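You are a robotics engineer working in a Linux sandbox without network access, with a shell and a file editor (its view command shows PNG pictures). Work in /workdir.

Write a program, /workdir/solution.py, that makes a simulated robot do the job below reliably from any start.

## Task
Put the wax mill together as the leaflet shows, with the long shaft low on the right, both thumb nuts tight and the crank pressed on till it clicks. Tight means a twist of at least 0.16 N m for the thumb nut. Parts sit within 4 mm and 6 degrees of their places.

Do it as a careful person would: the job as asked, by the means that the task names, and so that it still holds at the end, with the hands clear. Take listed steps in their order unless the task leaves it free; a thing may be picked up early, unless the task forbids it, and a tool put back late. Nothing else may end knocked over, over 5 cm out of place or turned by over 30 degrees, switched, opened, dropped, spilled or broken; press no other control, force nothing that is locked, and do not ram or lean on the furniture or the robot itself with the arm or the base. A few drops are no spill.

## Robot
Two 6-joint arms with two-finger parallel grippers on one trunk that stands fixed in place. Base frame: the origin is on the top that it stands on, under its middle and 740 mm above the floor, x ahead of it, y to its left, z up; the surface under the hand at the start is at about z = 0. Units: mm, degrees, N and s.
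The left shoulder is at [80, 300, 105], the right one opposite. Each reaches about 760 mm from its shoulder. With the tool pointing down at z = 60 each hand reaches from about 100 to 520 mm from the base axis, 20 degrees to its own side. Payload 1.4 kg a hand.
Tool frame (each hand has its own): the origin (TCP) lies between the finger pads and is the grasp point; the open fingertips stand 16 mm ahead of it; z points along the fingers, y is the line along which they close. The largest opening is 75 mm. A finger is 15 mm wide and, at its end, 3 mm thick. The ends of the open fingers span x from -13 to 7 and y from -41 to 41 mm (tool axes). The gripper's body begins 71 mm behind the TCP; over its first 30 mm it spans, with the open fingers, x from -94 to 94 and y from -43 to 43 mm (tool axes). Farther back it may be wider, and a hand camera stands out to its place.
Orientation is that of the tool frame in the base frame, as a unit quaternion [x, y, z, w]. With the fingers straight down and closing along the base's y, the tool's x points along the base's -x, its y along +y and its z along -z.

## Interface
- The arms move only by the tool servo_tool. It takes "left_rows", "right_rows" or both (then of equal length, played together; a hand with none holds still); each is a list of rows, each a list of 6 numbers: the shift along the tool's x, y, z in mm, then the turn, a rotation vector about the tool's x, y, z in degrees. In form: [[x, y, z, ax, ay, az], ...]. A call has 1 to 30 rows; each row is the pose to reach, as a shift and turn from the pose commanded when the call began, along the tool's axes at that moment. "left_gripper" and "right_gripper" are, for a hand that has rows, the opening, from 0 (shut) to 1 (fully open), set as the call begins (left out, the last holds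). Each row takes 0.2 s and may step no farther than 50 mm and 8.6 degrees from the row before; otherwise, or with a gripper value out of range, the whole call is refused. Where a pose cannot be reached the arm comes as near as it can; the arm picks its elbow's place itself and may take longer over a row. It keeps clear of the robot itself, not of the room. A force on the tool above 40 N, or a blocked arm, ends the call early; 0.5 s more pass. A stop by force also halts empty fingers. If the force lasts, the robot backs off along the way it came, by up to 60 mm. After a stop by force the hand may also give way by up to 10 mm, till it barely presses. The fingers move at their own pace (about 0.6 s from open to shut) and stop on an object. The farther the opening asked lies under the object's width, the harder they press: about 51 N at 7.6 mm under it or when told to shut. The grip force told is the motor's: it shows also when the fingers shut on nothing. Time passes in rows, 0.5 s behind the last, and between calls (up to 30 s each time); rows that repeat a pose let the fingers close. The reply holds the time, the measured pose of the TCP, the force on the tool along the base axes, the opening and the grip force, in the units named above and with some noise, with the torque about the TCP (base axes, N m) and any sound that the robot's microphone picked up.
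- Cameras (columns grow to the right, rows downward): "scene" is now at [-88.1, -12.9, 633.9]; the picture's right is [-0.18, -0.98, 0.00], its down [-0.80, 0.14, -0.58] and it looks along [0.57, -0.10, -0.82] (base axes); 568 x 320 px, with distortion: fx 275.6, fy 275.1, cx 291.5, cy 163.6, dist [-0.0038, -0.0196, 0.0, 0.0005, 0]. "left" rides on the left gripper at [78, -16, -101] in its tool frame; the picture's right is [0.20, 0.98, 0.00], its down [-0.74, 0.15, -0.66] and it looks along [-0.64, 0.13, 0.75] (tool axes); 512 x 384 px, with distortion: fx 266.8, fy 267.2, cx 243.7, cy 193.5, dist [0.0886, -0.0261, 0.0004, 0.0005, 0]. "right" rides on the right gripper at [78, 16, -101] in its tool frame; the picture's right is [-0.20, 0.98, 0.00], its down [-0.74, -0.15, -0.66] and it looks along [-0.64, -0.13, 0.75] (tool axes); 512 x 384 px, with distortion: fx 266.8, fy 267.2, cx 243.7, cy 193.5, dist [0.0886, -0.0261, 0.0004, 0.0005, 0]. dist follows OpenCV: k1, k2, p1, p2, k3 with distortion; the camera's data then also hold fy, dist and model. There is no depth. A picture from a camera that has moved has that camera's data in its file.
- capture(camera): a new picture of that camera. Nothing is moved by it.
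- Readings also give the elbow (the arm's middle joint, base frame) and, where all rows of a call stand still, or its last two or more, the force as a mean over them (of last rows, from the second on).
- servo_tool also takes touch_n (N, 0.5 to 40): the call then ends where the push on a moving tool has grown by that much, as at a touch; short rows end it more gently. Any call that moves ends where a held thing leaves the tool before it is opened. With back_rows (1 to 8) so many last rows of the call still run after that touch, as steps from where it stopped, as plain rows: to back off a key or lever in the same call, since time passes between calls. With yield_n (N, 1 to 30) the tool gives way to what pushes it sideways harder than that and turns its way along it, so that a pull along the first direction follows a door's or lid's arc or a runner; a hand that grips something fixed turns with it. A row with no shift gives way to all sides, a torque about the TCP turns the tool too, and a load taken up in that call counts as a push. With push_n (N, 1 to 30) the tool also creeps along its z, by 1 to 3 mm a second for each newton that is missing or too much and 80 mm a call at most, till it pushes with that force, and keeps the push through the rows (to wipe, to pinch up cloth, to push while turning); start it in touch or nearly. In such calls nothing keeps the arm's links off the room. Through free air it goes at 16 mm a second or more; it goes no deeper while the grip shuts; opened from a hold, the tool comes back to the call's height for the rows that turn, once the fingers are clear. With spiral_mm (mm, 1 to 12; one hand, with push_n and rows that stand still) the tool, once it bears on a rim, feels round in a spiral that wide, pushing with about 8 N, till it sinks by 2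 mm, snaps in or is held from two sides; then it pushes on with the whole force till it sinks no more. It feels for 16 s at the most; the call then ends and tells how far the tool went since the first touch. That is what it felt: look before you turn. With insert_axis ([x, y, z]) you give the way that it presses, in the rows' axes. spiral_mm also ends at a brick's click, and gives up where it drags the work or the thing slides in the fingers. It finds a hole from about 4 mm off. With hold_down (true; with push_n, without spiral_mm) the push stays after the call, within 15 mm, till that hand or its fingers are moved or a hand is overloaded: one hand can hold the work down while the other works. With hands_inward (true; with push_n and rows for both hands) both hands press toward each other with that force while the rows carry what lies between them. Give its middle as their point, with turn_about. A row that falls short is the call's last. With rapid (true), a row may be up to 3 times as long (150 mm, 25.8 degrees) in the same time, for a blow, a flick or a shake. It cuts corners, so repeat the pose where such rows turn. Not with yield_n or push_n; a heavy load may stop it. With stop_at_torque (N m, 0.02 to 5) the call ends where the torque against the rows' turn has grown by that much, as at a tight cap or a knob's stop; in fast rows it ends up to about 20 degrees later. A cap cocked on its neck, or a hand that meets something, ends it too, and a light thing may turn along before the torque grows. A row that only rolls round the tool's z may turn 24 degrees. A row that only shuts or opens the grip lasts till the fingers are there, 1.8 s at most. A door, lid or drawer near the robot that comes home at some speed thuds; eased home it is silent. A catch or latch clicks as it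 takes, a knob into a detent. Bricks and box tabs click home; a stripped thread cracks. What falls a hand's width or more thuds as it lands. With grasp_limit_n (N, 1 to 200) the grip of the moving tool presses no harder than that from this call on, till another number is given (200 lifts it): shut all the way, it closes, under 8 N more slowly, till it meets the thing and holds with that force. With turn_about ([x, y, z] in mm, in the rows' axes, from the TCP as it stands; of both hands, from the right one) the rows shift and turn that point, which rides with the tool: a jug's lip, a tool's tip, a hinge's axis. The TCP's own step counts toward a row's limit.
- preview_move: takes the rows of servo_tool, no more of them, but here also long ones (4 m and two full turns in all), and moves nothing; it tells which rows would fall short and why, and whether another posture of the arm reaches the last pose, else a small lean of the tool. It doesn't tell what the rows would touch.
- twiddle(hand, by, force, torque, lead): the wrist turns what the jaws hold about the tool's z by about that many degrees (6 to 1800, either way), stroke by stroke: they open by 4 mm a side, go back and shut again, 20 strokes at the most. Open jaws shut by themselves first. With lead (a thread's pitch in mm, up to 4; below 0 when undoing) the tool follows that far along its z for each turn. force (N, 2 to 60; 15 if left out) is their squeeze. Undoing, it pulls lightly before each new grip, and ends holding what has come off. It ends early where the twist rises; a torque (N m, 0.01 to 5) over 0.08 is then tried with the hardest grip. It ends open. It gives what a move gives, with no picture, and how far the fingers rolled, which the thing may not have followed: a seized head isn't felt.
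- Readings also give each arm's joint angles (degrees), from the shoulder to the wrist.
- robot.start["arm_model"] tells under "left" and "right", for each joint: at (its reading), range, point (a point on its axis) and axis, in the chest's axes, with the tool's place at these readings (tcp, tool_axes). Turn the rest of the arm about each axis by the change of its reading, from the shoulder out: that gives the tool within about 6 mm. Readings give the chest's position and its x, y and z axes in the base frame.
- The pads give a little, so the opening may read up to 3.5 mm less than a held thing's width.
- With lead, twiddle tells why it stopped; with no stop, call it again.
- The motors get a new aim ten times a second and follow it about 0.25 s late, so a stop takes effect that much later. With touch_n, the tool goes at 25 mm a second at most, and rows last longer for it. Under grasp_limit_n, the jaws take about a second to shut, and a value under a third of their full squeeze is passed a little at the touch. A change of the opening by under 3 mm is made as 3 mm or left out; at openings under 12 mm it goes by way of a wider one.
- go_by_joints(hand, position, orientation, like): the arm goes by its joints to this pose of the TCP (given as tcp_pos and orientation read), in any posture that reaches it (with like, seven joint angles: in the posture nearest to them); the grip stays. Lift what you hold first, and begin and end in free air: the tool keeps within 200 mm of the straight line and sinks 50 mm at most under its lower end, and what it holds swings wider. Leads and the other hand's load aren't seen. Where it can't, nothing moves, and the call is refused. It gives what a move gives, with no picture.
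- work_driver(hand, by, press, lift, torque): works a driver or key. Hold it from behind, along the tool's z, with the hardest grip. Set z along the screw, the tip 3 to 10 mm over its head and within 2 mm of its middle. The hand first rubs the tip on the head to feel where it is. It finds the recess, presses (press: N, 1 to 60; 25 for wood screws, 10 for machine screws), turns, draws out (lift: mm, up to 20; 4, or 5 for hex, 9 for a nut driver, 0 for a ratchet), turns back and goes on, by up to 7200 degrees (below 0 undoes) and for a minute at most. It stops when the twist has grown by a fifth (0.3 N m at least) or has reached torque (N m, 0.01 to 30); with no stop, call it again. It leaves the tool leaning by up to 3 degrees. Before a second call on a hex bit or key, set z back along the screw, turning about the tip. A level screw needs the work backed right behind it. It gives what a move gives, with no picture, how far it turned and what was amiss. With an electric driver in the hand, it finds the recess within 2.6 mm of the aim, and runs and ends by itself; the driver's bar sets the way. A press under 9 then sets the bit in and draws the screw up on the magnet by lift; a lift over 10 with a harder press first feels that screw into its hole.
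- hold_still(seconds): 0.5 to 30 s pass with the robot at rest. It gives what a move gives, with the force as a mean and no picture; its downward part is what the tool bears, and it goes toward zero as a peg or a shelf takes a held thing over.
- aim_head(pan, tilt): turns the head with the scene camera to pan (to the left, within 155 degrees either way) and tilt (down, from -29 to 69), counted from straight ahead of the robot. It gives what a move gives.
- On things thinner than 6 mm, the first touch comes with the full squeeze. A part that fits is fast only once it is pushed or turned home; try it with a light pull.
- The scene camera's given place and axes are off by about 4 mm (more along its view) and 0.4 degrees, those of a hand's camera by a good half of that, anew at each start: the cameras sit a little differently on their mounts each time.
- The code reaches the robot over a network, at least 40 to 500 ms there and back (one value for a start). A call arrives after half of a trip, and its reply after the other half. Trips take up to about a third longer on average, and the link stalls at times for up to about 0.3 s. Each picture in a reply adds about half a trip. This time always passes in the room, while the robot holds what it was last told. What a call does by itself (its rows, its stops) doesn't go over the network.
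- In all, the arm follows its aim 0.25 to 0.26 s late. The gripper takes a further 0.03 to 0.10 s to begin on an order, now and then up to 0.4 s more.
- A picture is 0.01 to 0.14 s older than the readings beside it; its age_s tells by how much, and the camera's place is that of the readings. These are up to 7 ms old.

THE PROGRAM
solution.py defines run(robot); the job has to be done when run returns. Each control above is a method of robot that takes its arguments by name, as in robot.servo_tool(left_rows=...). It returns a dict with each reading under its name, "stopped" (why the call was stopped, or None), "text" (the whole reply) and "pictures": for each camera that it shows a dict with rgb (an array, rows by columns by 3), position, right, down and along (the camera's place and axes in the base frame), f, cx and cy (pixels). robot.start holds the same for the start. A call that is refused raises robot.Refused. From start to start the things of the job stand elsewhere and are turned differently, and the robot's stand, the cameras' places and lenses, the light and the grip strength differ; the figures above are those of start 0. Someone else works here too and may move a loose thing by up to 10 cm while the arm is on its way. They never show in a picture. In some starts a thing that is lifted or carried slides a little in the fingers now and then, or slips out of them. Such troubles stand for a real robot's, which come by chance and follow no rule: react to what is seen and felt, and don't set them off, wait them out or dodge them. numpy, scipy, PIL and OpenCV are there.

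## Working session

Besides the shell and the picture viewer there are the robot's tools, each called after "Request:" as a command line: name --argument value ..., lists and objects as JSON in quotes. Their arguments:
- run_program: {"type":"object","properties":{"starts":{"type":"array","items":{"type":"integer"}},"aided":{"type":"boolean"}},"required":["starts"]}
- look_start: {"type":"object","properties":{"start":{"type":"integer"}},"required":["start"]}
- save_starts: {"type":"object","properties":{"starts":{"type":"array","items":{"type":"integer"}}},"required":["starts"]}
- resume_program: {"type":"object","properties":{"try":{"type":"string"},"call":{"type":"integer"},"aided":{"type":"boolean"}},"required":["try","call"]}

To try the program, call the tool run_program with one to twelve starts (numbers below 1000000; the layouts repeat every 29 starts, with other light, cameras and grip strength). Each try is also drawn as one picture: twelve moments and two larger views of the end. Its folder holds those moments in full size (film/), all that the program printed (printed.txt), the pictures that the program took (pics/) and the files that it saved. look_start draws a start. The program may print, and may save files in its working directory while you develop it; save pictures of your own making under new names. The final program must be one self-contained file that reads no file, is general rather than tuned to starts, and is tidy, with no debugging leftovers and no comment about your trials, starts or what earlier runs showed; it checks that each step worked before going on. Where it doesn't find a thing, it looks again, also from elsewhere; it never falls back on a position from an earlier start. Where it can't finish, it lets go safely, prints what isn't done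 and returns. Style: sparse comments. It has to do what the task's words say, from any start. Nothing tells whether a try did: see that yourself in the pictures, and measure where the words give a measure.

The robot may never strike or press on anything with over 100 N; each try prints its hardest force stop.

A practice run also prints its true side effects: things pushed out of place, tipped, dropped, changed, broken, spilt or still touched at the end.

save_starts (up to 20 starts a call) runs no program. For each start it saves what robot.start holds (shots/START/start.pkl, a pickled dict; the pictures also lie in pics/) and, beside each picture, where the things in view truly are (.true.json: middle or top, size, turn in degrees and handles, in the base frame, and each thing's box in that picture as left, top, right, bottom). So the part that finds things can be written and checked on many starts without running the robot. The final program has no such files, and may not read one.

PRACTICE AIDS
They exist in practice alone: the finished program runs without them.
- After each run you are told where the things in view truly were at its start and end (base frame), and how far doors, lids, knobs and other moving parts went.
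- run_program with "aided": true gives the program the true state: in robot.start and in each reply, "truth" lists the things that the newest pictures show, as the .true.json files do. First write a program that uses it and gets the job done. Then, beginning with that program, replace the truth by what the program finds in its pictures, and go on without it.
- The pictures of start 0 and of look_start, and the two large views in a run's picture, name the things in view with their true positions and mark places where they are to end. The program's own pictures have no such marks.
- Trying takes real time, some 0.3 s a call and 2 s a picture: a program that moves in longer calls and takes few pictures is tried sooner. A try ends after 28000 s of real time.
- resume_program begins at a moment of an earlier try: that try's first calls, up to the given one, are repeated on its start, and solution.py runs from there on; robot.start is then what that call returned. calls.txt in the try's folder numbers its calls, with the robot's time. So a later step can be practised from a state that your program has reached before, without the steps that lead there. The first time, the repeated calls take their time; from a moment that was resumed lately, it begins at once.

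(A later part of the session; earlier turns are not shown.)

```bash
cd /workdir; cat src/h_*.py
```

```text
from g_motion import *


# ---------------------------------------------------------------- choosing grasps

@dataclasses.dataclass
class Grasp:
    T: np.ndarray
    width: float
    opening: float
    cost: float
    firm: bool

    @property
    def release(self):
        return max(self.width + 8, 27)


def grasps(width, pads, yaws, pitches, cost=0.0, rolls=(0,), gap=24, firm=True, back=8):
    """Grasps that put the middle of the fingers' ends at the pad points; only firm ones serve for fitting."""
    return [Grasp(pose(p, tool_axes(yaw, pitch, roll)) @ pose(-back * EZ), width, min(width + gap, 75),
                  cost + norm(np.subtract(p, np.mean(pads, 0))) / 12
                  + (min(abs(pitch - 20), 45) + abs(wrap(roll, 90))) / 10, firm)
            for p in pads for yaw in yaws for pitch in pitches for roll in rolls]


def row(x, ys, z):
    return [(x, y, z) for y in ys]


PITCHES, ANY_PITCH, ALL_ROUND = range(0, 46, 5), range(-35, 56, 10), np.arange(-180, 180, 7.5)
GRASPS = dict(
    trough=grasps(3, row(-27.5, range(-16, 17, 4), 37), [90, -90], range(15, 46, 5))
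    + grasps(58, row(0, (-32, -16, 0, 16, 32), 35), [90], ANY_PITCH, firm=False)
    + grasps(3, [(-8, 56.5, 35), (0, 56.5, 35)], [0, 180], range(20, 46, 5), 4, firm=False)
    + grasps(58, [(0, 40, 23), (0, 40, 10), (0, 40, 36)], [90], ALL_ROUND, 5, firm=False, back=4)
    + grasps(46, [(20, 46, 23)], [0], ALL_ROUND, 5, (-90, 90), firm=False, back=0),
    long=grasps(44, row(0, range(-18, 19, 6), -4), [-90, 90], PITCHES),
    short=grasps(44, row(0, range(-18, 19, 6), -4), [90], PITCHES),
    block=grasps(27, [(0, 0, 25)], [0], PITCHES)
    + grasps(27, [(0, 0, 20)], [0], ANY_PITCH, 3, (-12, 0, 12), 16, False)
    + grasps(27, [(0, 0, 18)], [0], ALL_ROUND, 5, firm=False, back=12)
    + grasps(26, [(0, 8, 19)], [90], ALL_ROUND, 5, gap=18, firm=False, back=10),
    bridge=grasps(13.6, row(0, (-8, 0, 8), 20), [90], PITCHES) + grasps(59, [(0, 0, 20)], [0], PITCHES, 3),
    board=grasps(48, row(0, range(-48, 49, 8), 11), [90], PITCHES)
    + grasps(48, row(0, range(-70, 71, 14), 12), [90], [*ANY_PITCH, 40, 50], 4, (-6, 0, 6), 15, False),
    nut=grasps(30, [(0, 0, 14.5)], [0], PITCHES)
    + grasps(30, [(0, 0, 12.5)], [0], ANY_PITCH, 3, (-10, 0, 10), 14, False)
    + grasps(30, [(0, 0, 16)], [0], ANY_PITCH, 5, (-20, 20), 14, False)
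    + grasps(30, [(0, 0, 10)], [0], ALL_ROUND, 5, firm=False, back=11),
    crank=grasps(26, row(HANDLE_X, (-50, -42), 0), [90], PITCHES, rolls=(-15, 0, 15, 165, 180, 195), back=9)
    + grasps(26, row(HANDLE_X, (-50, -42), 0), [90, -90], ANY_PITCH, 2, (-20, 0, 20, 160, 180, 200), firm=False, back=10)
    + grasps(6, [(30, -21, 0)], [0, 180], ANY_PITCH, 3, (0, 180), firm=False, back=11))
HALF_TURN, ROLLED = spins(2, [0, 180]), spins(1, np.arange(0, 360, 10))
SYMMETRIES = dict(trough=HALF_TURN, long=ROLLED, short=np.r_[ROLLED, ROLLED @ HALF_TURN[1]], block=HALF_TURN,
                  bridge=HALF_TURN, board=HALF_TURN, nut=spins(2, np.arange(0, 360, 10)), crank=np.eye(4)[None])


@dataclasses.dataclass
class Approach:
    """The poses that a part passes on its way in, and the shifts by which the opened hand may leave."""
    stops: np.ndarray
    exits: list
    frame: Thing = None
    cost: float = 0.0

    @property
    def way(self):
        return self.frame.T @ self.stops if self.frame else self.stops


@dataclasses.dataclass
class Plan:
    arm: Arm
    grasp: Grasp
    picked: np.ndarray
    approach: Approach


STANDOFF, LIFT = pose(-50 * EZ), pose(30 * EZ)


def cheapest(costs, count):
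    """The indices of the least finite costs, in order."""
    order = np.argsort(costs, None)[:count]
    return zip(*np.unravel_index(order[np.isfinite(costs.ravel()[order])], costs.shape))


def best_of(costs, extra, count):
    """The best index and its further cost, which is slow to work out; None if there is none."""
    found, least, further, since = None, np.inf, np.inf, 0
    for index in cheapest(costs, count):
        since += found is not None
        if costs[index] >= least or since > 25:
            break
        more = extra(*index)
        if costs[index] + more < least:
            found, least, further = index, costs[index] + more, more
    return found, further


def crowding(slack, least=1.0):
    return 9 * max(0.0, 1 / max(slack, 0.3) - 0.4) if slack > least else np.inf


class Planner(Mover):
    @staticmethod
    def slack(arm, stops, opening, bodies):
        """The least clearance on a straight way."""
        q, room = backward(arm.base, np.array([stops[0], *lines(stops, 8)]))
        points, least = hand_points(arm, opening), 3.5 if room.min() > 1 else -9.0
        for k in range(min(4, len(q))):
            if least > 0:
                least = min(least, clearance(arm, q[::-1][k::4], points, bodies, 12).min())
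        return least

    def pick_cost(self, arm, thing, T, grasp):
        tool, bodies, least = T @ grasp.T, self.obstacles(arm, [thing]), 3.0
        for stops, opening, others, bonus in (([tool], grasp.opening, [(thing.shape, T)], 0.4),
                                              ([tool @ STANDOFF, tool @ pose(-14 * EZ)], grasp.opening, [], -1),
                                              ([tool, LIFT @ tool], grasp.width, [], 0.4)):
            if least > 1:
                least = min(least, bonus + self.slack(arm, stops, opening, bodies + others))
        return crowding(least)

    def exit_from(self, arm, thing, tool, opening, exits):
        """The freest of the ways out, with its clearance."""
        bodies, ways = self.obstacles(arm, [thing]), []
        for shifts in exits:
            stops = [shifted(tool, v) for v in shifts] if shifts else [tool @ STANDOFF]
            ways.append((self.slack(arm, [tool, *stops], opening, bodies), stops))
            if ways[-1][0] > 1.5:
                break
        return max(ways, key=lambda way: way[0])

    def put_cost(self, arm, thing, approach, grasp):
        tools, needed = approach.way @ grasp.T, 0.1 if thing.hand else 1.0
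        least = self.slack(arm, tools, grasp.width, self.obstacles(arm, [thing]))
        if least > needed:
            least = min(least, 0.7 + self.exit_from(arm, thing, tools[-1], grasp.release - 2, approach.exits)[0])
        return crowding(least, needed)

    @staticmethod
    def table_costs(arm, tools):
        """How hard tool poses at the table are to come to and to leave; infinite out of reach."""
        cost, down = np.full(tools.shape[:-2], np.inf), tools[..., 2, 2] < -0.55
        q, room = backward(arm.base, np.stack([tools[down], tools[down] @ STANDOFF, LIFT @ tools[down]]))
        room = room.min(0)
        cost[down] = np.where(room > 3, 30 / np.maximum(room, 1) + np.abs(q[0, :, 5]) / 60, np.inf)
        return cost + 8 * np.abs(tools[..., 2, 1])

    @staticmethod
    def mill_costs(arm, tools, approaches, least):
        q, room = backward(arm.base, np.array([a.way for a in approaches]) @ tools[:, None, None])
        room = room.min(-1)
        cost = 40 / np.maximum(room, 1) + np.abs(q[..., -1, 5]) / 60 + [a.cost for a in approaches]
        return np.where(room > least, cost, np.inf)

    def approaches(self, kind, side):
        """The ways into the mill for a part; side tells the left one of a pair from the right one."""
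        out, up, stroke = [None], [[45 * EZ]], []
        if kind == "trough":
            ways = [([(x, 0, z + tilt / 2) for x, z in ((-135, 24), (0, 24), (0, BASE_TOP))], rot(-EY * tilt), tilt / 5)
                    for tilt in (4, 8, 12, 16)]
            exits = [[(-7, 0, 27), (-125, 0, 27)], [(-2, 0, 28), (-125, 0, 28)]]
        elif kind in ("long", "short"):
            ways = [([(0, 0, 205), (0, 0, 177), (0, 0, SHAFT_Z + 44 * (kind == "short"))], None, 0)]
            exits = [[(110 if kind == "long" else 70) * EZ], *out]
        elif kind == "block":
            ways, exits = [([(0, side * CHEEK_Y, z) for z in (190, 169, BLOCK_Z + 3)], None, 0)], up + out
        elif kind == "bridge":
            ways, exits = [([(0, 0, z) for z in (205, STUD_TOP + 3, BRIDGE_Z)], None, 0)], out + up
        elif kind == "nut":
            ways = [([(side * STUD_X, side * CHEEK_Y, z) for z in (208, STUD_TOP + 3, STUD_TOP - 2)], None, 0)]
            exits, stroke = out + up, spins(2, [-50, -100])
        elif kind == "board":
            ways = [([(PIN_X - 30, 0, 137), (PIN_X, 0, 121), (PIN_X, 0, 111)], rot(-EY * tilt), tilt / 3)
                    for tilt in (10, 13, 16, 19, 22)]
            exits = [[(-8, 0, 22), (-60, 0, 36)]]
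        else:
            ways = [([(0, SHOULDER_Y - y, SHAFT_Z) for y in (45, 19, 0)], rot(EY * spin), abs(spin - 90) / 30)
                    for spin in range(-60, 241, 10)]
            exits = out
        ways = [([pose(p, R) for p in stops] + [pose(stops[-1]) @ T for T in stroke], cost) for stops, R, cost in ways]
        return [Approach(np.array(stops) @ S, exits, self.frame, cost) for stops, cost in ways for S in SYMMETRIES[kind]]

    def resting_places(self, thing, up):
        """Poses on free table where a part may be laid down, with a cost for each."""
        bodies = [(t.shape, t.T) for t in self.things if t is not thing and t.hand is None] + self.fixtures
        turn = 360 if thing.kind in ("crank", "long") or up[2] == 0 else 1 if thing.kind == "nut" else 180
        places = np.array([flat(x, y, 0, yaw) for x in range(130, 450, 35) for y in range(-420, 421, 35)
                           for yaw in range(0, turn, 30)]) @ lying(thing.kind, up)
        X = (skin(thing.shape, 30) @ places[:, :3, :3].swapaxes(1, 2) + places[:, None, :3, 3]).reshape(-1, 3)
        room = np.min([shape.distance(apply(inv(T), X), 60.0) for shape, T in bodies], 0)
        room = room.reshape(len(places), -1).min(1)
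        cost = 160 / np.maximum(room, 1) + norm(places[:, :2, 3] - self.place(thing)[:2, 3], axis=1) / 150
        return places[room > 25], cost[room > 25]

    def plan(self, thing, side=None):
        """A plan that fits the part; else, or without a side, one that lays it down to be gripped anew."""
        options, turns = GRASPS[thing.kind], SYMMETRIES[thing.kind]
        if thing.hand:
            options = [dataclasses.replace(thing.grasp, T=inv(thing.T))] + options
        approaches, poses = self.approaches(thing.kind, side or 1), self.place(thing) @ turns
        tools, own, firm = (np.array([getattr(g, key) for g in options]) for key in ("T", "cost", "firm"))
        pick = np.array([self.table_costs(arm, poses @ tools[:, None]) for arm in self.arms])
        put = np.full((2, len(options), len(approaches)), np.inf)
        if side:
            put[:, firm] = [self.mill_costs(arm, tools[firm], approaches, 1 if thing.hand else 4) for arm in self.arms]
        if thing.hand:
            pick[:] = np.inf
            pick[self.arms.index(thing.hand), 0, 0] = 0

        @functools.cache
        def picked(a, g):
            if thing.hand:
                return poses[0], 0
            k, cost = best_of(pick[a, g], lambda k: self.pick_cost(self.arms[a], thing, poses[k], options[g]), 36)
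            return k and poses[k], cost

        @functools.cache
        def fitted(a, g):
            k, cost = best_of(put[a, g], lambda k: self.put_cost(self.arms[a], thing, approaches[k], options[g]), 24)
            return k and approaches[k[0]], cost

        def both(a, g):
            return picked(a, g)[1] + fitted(a, g)[1] if np.isfinite(picked(a, g)[1]) else np.inf

        def some(costs, check):
            """A few grasps of each arm that pass the check, with their costs."""
            found = [(a, g) for a in (0, 1) for g in itertools.islice(
                (g for g, in cheapest(own + costs[a].min(1), 400) if np.isfinite(check(a, g)[1])), 8)]
            return [(self.arms[a], options[g], check(a, g)[0], own[g] + costs[a, g].min() + check(a, g)[1])
                    for a, g in found]

        direct = best_of(own + pick.min(2) + put.min(2), both, 250)[0]
        if direct:
            return Plan(self.arms[direct[0]], options[direct[1]], picked(*direct)[0], fitted(*direct)[0])
        firsts, ups = some(pick, picked), SIDES.get(thing.kind, [EZ])
        for up in ups:
            from_above = (up @ turns[:, :3, :3] @ tools[:, :3, 2].T).min(0) < -0.55
            seconds = some(np.where(from_above[:, None], put, np.inf), fitted)
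            if plan := firsts and seconds and self.plan_stopover(thing, up, firsts, seconds):
                return plan
        for up in ups[:len(ups) if thing.hand else np.argmax([(poses[:, 2, :3] @ up).max() for up in ups]) + 1]:
            if plan := firsts and self.plan_stopover(thing, up, firsts, []):
                return plan
        raise Trouble(f"no grasp was found for the {thing.kind}")

    def plan_stopover(self, thing, up, firsts, seconds):
        """Lays a part down with one of the first grasps where one of the second ones can take it."""
        turns = SYMMETRIES[thing.kind]
        places, spot = self.resting_places(thing, up)
        places = places[:, None] @ turns[::3 if len(turns) > 2 else 1]
        down, again = (np.array([self.table_costs(arm, places @ grasp.T) + cost for arm, grasp, _, cost in legs])
                       for legs in (firsts, seconds))

        def hop(i, p):
            P = places[p, down[i, p].argmin()]
            return Approach(np.array([LIFT @ P, pose(4 * EZ) @ P, P]), [None])

        def extra(i, j, p):
            cost = self.put_cost(firsts[i][0], thing, hop(i, p), firsts[i][1])
            if seconds and np.isfinite(cost):
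                cost += self.pick_cost(seconds[j][0], thing, places[p, again[j, p].argmin()], seconds[j][1])
            return cost

        found = best_of(down.min(2)[:, None] + (1.5 * again.min(2) if seconds else 0) + spot, extra, 300)[0]
        return found and Plan(*firsts[found[0]][:3], hop(found[0], found[2]))
```

```bash
cd /workdir; cat src/i_*.py src/j_*.py
```

```text
from h_plan import *


# ---------------------------------------------------------------- finding things

# For each kind: its colours, the first of them telling most, and the turns on the table worth trying.
LOOKS = dict(frame=(("green",), range(-30, 31, 15)), rack=(("wood", "steel"), range(-30, 31, 15)),
             trough=(("copper",), range(0, 180, 15)), bridge=(("red",), range(0, 180, 15)),
             board=(("brown",), range(0, 180, 12)), block=(("brass",), range(0, 180, 15)),
             crank=(("iron", "wood"), range(0, 360, 15)), nut=(("iron",), [0]),
             long=(("steel",), range(0, 360, 15)), short=(("steel",), range(0, 180, 15)))
COUNT = dict(frame=1, trough=1, bridge=1, board=1, cradle=1, crank=1, block=2, nut=2, long=1, short=1)
TABLE_LOW, TABLE_HIGH = np.array([[-130, -640], [740, 580]])
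# The leaflet's print: across, up and how dark it is there.
PRINT = np.array([(y, z, 1.0) for y in (148, 50, -50, -148) for z in (108, 183)]
                 + [(160, 33, 1), (30, 42, 2), (-85, 40, 2), (-130, 40, 2), (170, 250, 1), (100, 250, 1)]
                 + [(y, z, 0) for y in (196, 99, 0, -99, -196) for z in (110, 190)]
                 + [(y, z, 0) for y in (160, 80, -20) for z in (75, 155)]
                 + [(y, 40, 0) for y in (198, 90, -35)] + [(y, 250, 0) for y in (20, -60, -140)])


def cut(image, x, y, w, h):
    return cv2.warpAffine(image, np.float32([[1, 0, -x], [0, 1, -y]]), (w, h), flags=cv2.INTER_NEAREST)


class Finder(Planner):
    def __init__(self, robot):
        super().__init__(robot)
        self.trial = Thing("nut", np.eye(4))
        cells = np.stack(np.meshgrid(*map(np.arange, TABLE_LOW + 30, TABLE_HIGH - 20, (20, 20)), [10.0]), -1).reshape(-1, 3)
        reach = np.min([norm(cells[:, :2] - arm.base, axis=1) for arm in self.arms], 0)
        self.cells = cells[(reach > 70) & (reach < 640) & (norm(cells, axis=1) > 80)]
        self.unseen, self.hints, self.refuted = np.ones(len(self.cells), bool), [], []

    def clear(self, view, but=None):
        """The pixels that show nothing known."""
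        return cv2.dilate(view.mask(self.in_view(view, but)), np.ones((5, 5))) == 0

    def sightings(self, view, kind, but=None):
        """Poses on the table whose silhouettes cover patches of a kind's colour, with how well they do."""
        shape, (colours, yaws) = SHAPES[kind], LOOKS[kind]
        X = self.table_points(view, np.stack(np.meshgrid(*(np.arange(2, n, 4) for n in view.size)), -1).reshape(-1, 2))
        table = np.uint8(((X[:, :2] > TABLE_LOW) & (X[:, :2] < TABLE_HIGH)).all(1)).reshape(view.size[1] // 4, -1)
        clear = self.clear(view, but) & (cv2.resize(table, view.size, interpolation=cv2.INTER_NEAREST) > 0)
        likes = [np.float32(likeness(view.tint, colour) * clear) for colour in colours]
        C = inv(view.eye.camera(view.pose, view.eye.errors))
        turns = [flat(0, 0, 0, yaw) @ lying(kind) for yaw in yaws]
        if kind in self.fallen:
            turns += [flat(0, 0, 0, yaw) @ lying(kind, up) for up in SIDES.get(kind, ())[1:] for yaw in range(0, 360, 20)]
        middle, level = (shape.low + shape.high) / 2, min((shape.high - shape.low)[2] / 2, 50)
        patches = cv2.morphologyEx(np.uint8(likes[0] > 0.5), cv2.MORPH_OPEN, np.ones((2, 2)))
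        joined = cv2.dilate(patches, np.ones((11, 11) if kind == "rack" else (3, 3)))
        _, labels, stats, centres = cv2.connectedComponentsWithStats(joined)
        found = []
        for k in np.argsort(-stats[1:, 4])[:12] + 1:
            patch, at = (labels == k) & (patches > 0), self.table_points(view, [centres[k]], level)[0]
            area = np.count_nonzero(view.mask([(shape, C @ flat(*at[:2]) @ lying(kind))], colours[:1]))
            if not 0.15 * area < patch.sum() < 3 * area:
                continue
            tried = []
            for turn in turns:
                T = flat(*at[:2]) @ turn
                for slide in (0.5, 0.1):
                    M = view.mask([(shape, C @ T)], colours)
                    x, y, w, h = cv2.boundingRect(M)
                    if not w:
                        break
                    r = int(slide * max(w, h)) + 2
                    score = sum(cv2.matchTemplate(cut(2 * like - clear, x - r, y - r, w + 2 * r, h + 2 * r),
                                                  np.float32(M[y:y + h, x:x + w] == j + 1), cv2.TM_CCORR)
                                for j, like in enumerate(likes))
                    uv = view.project(apply(C, [*apply(T, middle)[:2], level]))
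                    ends = self.table_points(view, [uv, uv + cv2.minMaxLoc(score)[3] - r], level)
                    T = shifted(T, ends[1] - ends[0])
                M = view.mask([(shape, C @ T)], colours)
                hit = np.array([like[M == j + 1].sum() for j, like in enumerate(likes)])
                whole = np.array([(0.3 + 0.7 * clear[M == j + 1]).sum() for j in range(len(likes))]) + 1
                tried.append((min(hit.sum() / (whole.sum() + (patch & (M == 0)).sum()), 1.6 * (hit / whole).min()), T))
            found.append(sorted(tried, key=lambda t: -t[0]))
        return sorted(found, key=lambda tried: -tried[0][0])

    def spot(self, view, kind, but=None):
        """Where a picture shows things of a kind that are not yet known: cover, share of edges met, pose."""
        found, others = [], self.in_view(view, but)
        for tried in self.sightings(view, kind, but)[:4]:
            fits = []
            count = (8 if kind == "block" and view.eye is not self.head else 3) * (3 if kind in self.fallen else 1)
            for cover, T in tried[:count]:
                if cover > max(0.3, 0.8 * tried[0][0]):
                    self.trial.kind, self.trial.shape, self.trial.T = kind, SHAPES[kind], T
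                    self.assume(self.trial, planar(T, 3, 6))
                    m = self.match(view, self.trial, others)
                    fits.append((tried[0][0], m["share"], on_table(kind, T @ twist(m["d"]))))
            found += sorted(fits, key=lambda f: f[1])[-1:]
        return sorted(found, key=lambda f: -f[0] * f[1])

    def spot_leaflet(self, view):
        places = np.array([flat(x, y, 0, yaw) for x in range(450, 740, 8) for y in range(-560, 500, 10)
                           for yaw in range(-15, 16, 5)])
        places = inv(view.pose) @ places
        X = np.c_[PRINT[:, 1] * 138 / 265 - 96, PRINT[:, :2]]
        uv = view.project(X @ places[:, :3, :3].swapaxes(1, 2) + places[:, None, :3, 3])
        shown = view.inside(uv) & (view.sample(np.float32(self.clear(view)), uv) > 0.9)
        dark = -view.sample(cv2.GaussianBlur(view.tint[..., 2], (0, 0), 1.5), uv)
        a, b = (shown * (v - (v * shown).sum(1, keepdims=True) / (shown.sum(1, keepdims=True) + 1e-9))
                for v in (dark, PRINT[:, 2]))
        score = (a * b).sum(1) / (norm(a, axis=1) * norm(b, axis=1) + 1) * np.sqrt(shown.mean(1))
        if score.max() > 0.62:
            T = view.pose @ places[score.argmax()]
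            self.lay(Thing("leaflet", T), T, 0, 0)

    def missing(self):
        return [kind for kind, count in COUNT.items() if len(self.of_kind(kind)) < count]

    def add(self, kind, T, view):
        """Takes a thing as found, unless something else is there or a closer look has ruled it out."""
        X = apply(T, skin(SHAPES[kind], 12))
        if (view.eye is self.head and any(k == kind and norm(p - T[:3, 3]) < 25 for k, p in self.refuted)
                or any(t.shape.distance(apply(inv(self.place(t)), X)).min() < -4 for t in self.things)):
            return
        thing = Thing(kind, T)
        self.lay(thing, T, 6, 8)
        self.observe(view, thing, 0.3)
        if kind == "rack":
            thing.kind, thing.shape = "cradle", SHAPES["cradle"]
            for roller, seat in IN_CRADLE.items():
                self.lay(Thing(roller, seat), thing.T @ seat, 5, 2)

    def scan(self, view):
        """Takes in the missing things that a picture shows, and notes what else may be one."""
        if view.eye is self.head and not self.of_kind("leaflet"):
            self.spot_leaflet(view)
        for kind in self.missing():
            if kind in self.missing() and (kind not in IN_CRADLE or self.of_kind("cradle")):
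                sought = "rack" if kind == "cradle" else kind
                for cover, share, T in self.spot(view, sought):
                    if cover * share < 0.33:
                        self.hints.append((cover * share, sought, T))
                    elif kind in self.missing():
                        self.add(sought, T, view)
        X = apply(inv(view.eye.camera(view.pose, view.eye.errors)), self.cells)
        uv, open_table = view.project(X), cv2.erode(np.float32(self.clear(view)), np.ones((7, 7)))
        self.unseen &= ~((X[:, 2] > 0) & view.inside(uv, 15) & (view.sample(open_table, uv[None])[0] > 0.9))

    def scan_by_head(self, pan, tilt):
        self.call("aim_head", pan=pan, tilt=tilt)
        self.scan(self.look(self.head))

    def vantage(self, arms, target, distances=(200, 260, 320), heading=None, bodies=None):
        """The arm and pose from which a hand's camera best sees a point."""
        turns = np.array([pose(R=tool_axes(yaw, pitch, roll)) for yaw in range(-180, 180, 15)
                          for pitch in range(-20, 71, 10) for roll in (-20, 0, 20)])
        tools, costs = [], []
        for arm in arms:
            sights = np.array([apply(arm.mount, [0, 0.12 * d, d]) for d in distances])
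            T = turns @ np.array([pose(-sight) for sight in sights])[:, None]
            T = pose(target) @ T.reshape(-1, 4, 4)
            q, room = backward(arm.base, T)
            along = T[:, :3, :3] @ arm.mount[:3, 2]
            cost = norm((q - arm.joints()) * JOINT_WORTH, axis=1) / 200 + 20 / np.maximum(room, 1)
            cost += 3 * along[:, 2] if heading is None else 8 * norm(along - heading, axis=1)
            tools.append(T)
            costs.append(np.where((room > 5) & (T[:, 2, 3] > 95) & (T[:, 1, 3] > TABLE_LOW[1] + 60)
                                  & (T[:, 1, 3] < TABLE_HIGH[1] - 60) & (T[:, 0, 3] > TABLE_LOW[0]), cost, np.inf))
        for a, k in cheapest(np.array(costs), 150):
            arm, T = arms[a], tools[a][k]
            q, eye = backward(arm.base, T)[0], (T @ arm.mount)[:3, 3]
            hiding = self.obstacles(arm, bodies or ()) + arm.bodies(q)[3:]
            if (clearance(arm, q[None], hand_points(arm, 75, False), self.obstacles(arm), 30)[0] > 22
                    and View.cast([(shape, pose(-eye) @ B) for shape, B in hiding], (target - eye)[None])[0][0] > 0.93):
                return arm, T
        raise Trouble("no place to look from")

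    def scan_by_hand(self, target):
        arm, T = self.vantage(self.arms, target)
        self.go(arm, T, 75)
        self.scan(self.look(arm))

    def search(self, kind):
        """Looks for a missing thing with the head, then with the hands where the head saw too little."""
        self.unseen[:], self.hints = True, []
        for arm in self.arms:
            self.park(arm)
        for pan, tilt in ((-12, 50), (-55, 62), (40, 60), (-95, 69)):
            if kind in self.missing():
                self.scan_by_head(pan, tilt)
        near = self.last_seen.get(kind, np.mean([t.T[:3, 3] for t in self.things] or self.cells, 0))
        for _ in range(8):
            if kind not in self.missing():
                return
            self.hints = [h for h in self.hints if h[0] > 0.12 and h[1] == kind]
            if self.hints:
                best = max(self.hints, key=lambda h: h[0])
                target = best[2][:3, 3]
            else:
                X = self.cells[self.unseen]
                X = X[np.min([t.shape.distance(apply(inv(t.T), X)) for t in self.things], 0) > 12]
                if not len(X):
                    break
                crowd = np.exp(-norm(X[:, None] - X, axis=2) / 60).sum(1)
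                target = X[np.argmax(np.sqrt(crowd) / (norm(X - near, axis=1) + 100))]
            with contextlib.suppress(Trouble):
                self.scan_by_hand(target)
            self.unseen &= norm(self.cells - target, axis=1) > 45
            self.hints = [h for h in self.hints if norm(h[2][:3, 3] - target) > 40]
        if kind in self.missing():
            self.fallen.add(kind)
            self.refuted = [r for r in self.refuted if r[0] != kind]
from i_find import *


# ---------------------------------------------------------------- taking and leaving parts

# How far a part may have moved in the fingers (tool axes) or in the mill: hardly, a little, much.
SLIPS = [(0.3, 0.1, 0.3, 0.2, 0.5, 0.2), (2.5, 0.6, 2.5, 1.5, 5, 1.5), (7, 1.5, 7, 4, 14, 4)]
SHAKES = [spread([shift] * 3 + [turn] * 3) for shift, turn in ((0.5, 0.6), (2.5, 4), (6, 9))]
HARDEST, FINGERTIP = 200, box((-3.5, 7), (-2.2, 0, 2.2), [15])


class Handler(Finder):
    def calibrate(self, arm):
        """Learns the arm's errors from the frame, seen from several sides, and the camera's from the fingers."""
        tips = Thing("tips", np.eye(4))
        tips.hand = arm
        self.assume(tips, spread([0.4, 0.4, 0.4, 0.1, 0.1, 0.1]))
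        seen = 0
        for x, y, z in ((0.6, 0.5, -0.6), (0.1, 0.75, -0.65), (0.8, 0.2, -0.55), (0.4, 0.4, -0.8), (0.5, 0.7, -0.5)):
            target = apply(self.frame.T, (0, 0, 90))
            self.go(arm, self.vantage([arm], target, (260, 300), np.array([x, -arm.side * y, z]), [self.frame])[1], 75)
            view = self.look(arm)
            m = self.match(view, tips, [])
            if m["share"] > 0.33:
                self.accept(m)
            seen += self.observe(view, self.frame, 0.33)
            self.scan(view)
            if seen == 3:
                break
        if seen < 2:
            self.forget(self.frame)
            raise Trouble(f"the {arm.hand} camera does not show the frame where it should be")

    def look_at_mill(self, arm):
        view = self.look(arm)
        for thing in [self.frame] + [t for t in self.of_kind("bridge") if t.fitted]:
            self.observe(view, thing, 0.33)
        return view

    def track(self, view, thing, doubts, least=0.3):
        """Follows a thing that may have moved by any of the doubts; tells whether it is there, or None if hidden."""
        cov, best = self.cov, None
        for k, doubt in enumerate(doubts):
            self.cov = cov.copy()
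            self.loosen(thing, doubt)
            m = self.match(view, thing)
            if best is None or m["share"] - 0.06 * k > best[0]:
                best = m["share"] - 0.06 * k, m, self.cov
        found = bool(best[1]["share"] > least) if best[1]["length"] > 80 else None
        self.cov = best[2] if found else cov
        if found:
            self.accept(best[1])
        return found

    def confirm(self, arm, thing):
        """Looks at a part that is to be taken and follows it if it lies elsewhere."""
        view = self.look_at_mill(arm)
        if lowest(thing.kind, thing.T) > 4:
            found = self.track(view, thing, SHAKES[:2 if thing.kind in IN_CRADLE else 3])
        else:
            self.loosen(thing, planar(thing.T, 0.5, 1))
            m = self.match(view, thing)
            rivals = [(share, T) for cover, share, T in self.spot(view, thing.kind, thing)
                      if cover > 0.4 and norm(T[:3, 3] - thing.T[:3, 3]) < 130]
            share, T = min(rivals, key=lambda r: norm(r[1][:3, 3] - thing.T[:3, 3]), default=(0, None))
            if share > m["share"] + 0.05:
                self.lay(thing, T, 4, 5)
                m = self.match(view, thing)
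            if found := m["share"] > 0.3:
                self.accept(m)
        if not found:
            self.refuted.append((thing.kind, thing.T[:3, 3]))
            self.forget(thing)
            raise Trouble(f"the {thing.kind} is not where it was")

    def stays(self, arm, thing, turn, within):
        """Whether a look shows a part so near to its known pose that the planned grasp still serves."""
        before = thing.T @ turn
        self.confirm(arm, thing)
        change = untwist(inv(before) @ thing.T @ turn)
        return norm(change[:3]) < within and norm(change[3:]) < 15

    def pick(self, thing, side):
        for _ in range(4):
            plan = self.plan(thing, side)
            arm, grasp, turn = plan.arm, plan.grasp, inv(thing.T) @ plan.picked
            self.go(arm, plan.picked @ grasp.T @ STANDOFF, grasp.opening)
            if self.stays(arm, thing, turn, 15):
                tool = thing.T @ turn @ grasp.T
                arm.way_out = [tool @ STANDOFF]
                self.straight(arm, tool @ pose(-14 * EZ), tool @ pose(-1.5 * EZ), step=14)
                if self.stays(arm, thing, turn, 6):
                    self.settle(arm, thing.T @ turn @ grasp.T, 1.5, 1)
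                    return self.close_on(arm, thing, turn, grasp)
                self.withdraw(arm)
        raise Trouble(f"the {thing.kind} did not stay put")

    def close_on(self, arm, thing, turn, grasp):
        self.grip(arm, 0, grasp_limit_n=HARDEST)
        if not max(grasp.width - 4.5, 0.4) < arm.opening < grasp.width + 3:
            self.grip(arm, grasp.opening)
            self.fallen.add(thing.kind)
            self.loosen(thing, planar(thing.T, 4, 8))
            raise Trouble(f"the fingers did not close on the {thing.kind}")
        off = untwist(inv(arm.true()) @ thing.T @ turn @ grasp.T) * [1, 0, 1, 0, 1, 0]
        thing.T, thing.hand, thing.grasp, arm.load = twist(off) @ inv(grasp.T), arm, grasp, thing
        self.assume(thing, spread([1.5, 0.5, 1.5, 1, 2, 1], inv(thing.T)))
        arm.way_out = [LIFT @ arm.true()]
        self.withdraw(arm)
        self.inspect(arm)

    def inspect(self, arm, pressing=False):
        """Looks at the mill and at what a hand holds."""
        thing = arm.load
        if pressing:
            self.loosen(arm, np.diag(REST_SIGMA ** 2) * 2, REST)
        seen = self.track(self.look_at_mill(arm), thing, [spread(s, inv(thing.T)) for s in SLIPS])
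        if seen is False and not pressing:
            self.fallen.add(thing.kind)
            raise Trouble(f"the {thing.kind} is no longer held as it was")

    def carry(self, thing, T, step=12.0):
        self.straight(thing.hand, T @ inv(thing.T), step=step)

    def align(self, thing, approach, k, within=0.7):
        """Brings a held part to one of the poses on its way, by sight."""
        for tries in range(6):
            self.inspect(thing.hand)
            miss = norm(untwist(inv(approach.way[k]) @ self.place(thing)) * [1, 1, 1, 0.5, 0.5, 0.5])
            if miss < within + 0.25 * tries:
                return
            self.carry(thing, approach.way[k])
        raise Trouble(f"the {thing.kind} could not be lined up")

    def bring(self, thing, approach):
        """Takes a held part to where it is about to touch."""
        arm, first = thing.hand, approach.way[0] @ inv(thing.T)
        if norm((self.place(thing) - approach.way[1])[:2, 3]) < 20 and self.slack(
                arm, [arm.true(), first], arm.opening, self.obstacles(arm)) > 0.5:
            self.straight(arm, first, step=15)
        else:
            self.go(arm, first)
        self.align(thing, approach, 0, 1.5 if thing.kind == "trough" else 3)
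        arm.way_out = [arm.true()]
        self.carry(thing, approach.way[1])
        self.align(thing, approach, 1)
        arm.way_out.insert(0, arm.true())

    def press(self, arm, *stops, step=5.0, **options):
        """Leads the tool through poses, as far as it will go."""
        return self.play(arm, lines([arm.true(arm.aim), *stops], step), pressing=True, **options)

    def loose_hold(self, thing):
        """Notes that a part no longer moves with the hand."""
        arm = thing.hand
        thing.T, thing.hand, arm.load = self.place(thing), None, None
        self.attach(thing, thing.T, [1] * 6)

    def let_go(self, thing, exits):
        arm = thing.hand
        self.loose_hold(thing)
        self.leave(arm, thing, exits)

    def leave(self, arm, thing, exits):
        self.press(arm, arm.true(between(arm.read, arm.aim, 0.3)))
        arm.way_out = self.exit_from(arm, thing, arm.true(), thing.grasp.release - 2, exits)[1]
        self.grip(arm, thing.grasp.release)
        self.withdraw(arm)

    def lay_down(self, thing, approach):
        arm = thing.hand
        self.go(arm, approach.way[0] @ inv(thing.T))
        self.inspect(arm, True)
        arm.way_out = [arm.true()]
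        self.press(arm, pose(-3 * EZ) @ approach.way[2] @ inv(thing.T), touch_n=20)
        self.let_go(thing, approach.exits)
        self.lay(thing, on_table(thing.kind, thing.T), 3, 5)

    def poke(self, thing, point, direction, depths, clicks=None):
        """Pushes on a point of a part with shut fingertips, ever deeper, until a further click if that is asked."""
        turns = np.array([pose(R=tool_axes(yaw, pitch)) for yaw in range(-180, 180, 15) for pitch in range(0, 75, 8)])
        tools = np.array([pose(point - max(apply(T, FINGERTIP), key=lambda p: p @ direction)) @ T for T in turns])
        ways = np.array([pose(-18 * direction) @ tools @ STANDOFF, pose(-18 * direction) @ tools,
                         pose(-4 * direction) @ tools]).swapaxes(0, 1)
        room = np.array([backward(arm.base, ways)[1].min(1) for arm in self.arms])
        straightness = tools[:, :3, 2] @ direction
        costs = np.where((room > 5) & (straightness > 0.65), 40 / np.maximum(room, 1) - 12 * straightness, np.inf)
        found = best_of(costs, lambda a, k: crowding(self.slack(self.arms[a], ways[k], 0, self.obstacles(self.arms[a]))), 80)[0]
        if not found:
            raise Trouble(f"the {thing.kind} cannot be pushed")
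        arm, way = self.arms[found[0]], inv(self.frame.T) @ ways[found[1]]
        self.go(arm, self.frame.T @ way[0], 0)
        for k in (1, 2):
            self.look_at_mill(arm)
            arm.way_out.insert(0, arm.true())
            self.straight(arm, self.frame.T @ way[k], step=12)
        for depth in depths:
            stopped = self.press(arm, pose((4 + depth) * direction) @ self.frame.T @ way[2], step=3)["stopped"]
            if stopped or clicks is not None and self.clicks > clicks:
                break
        self.withdraw(arm)
        return arm
```

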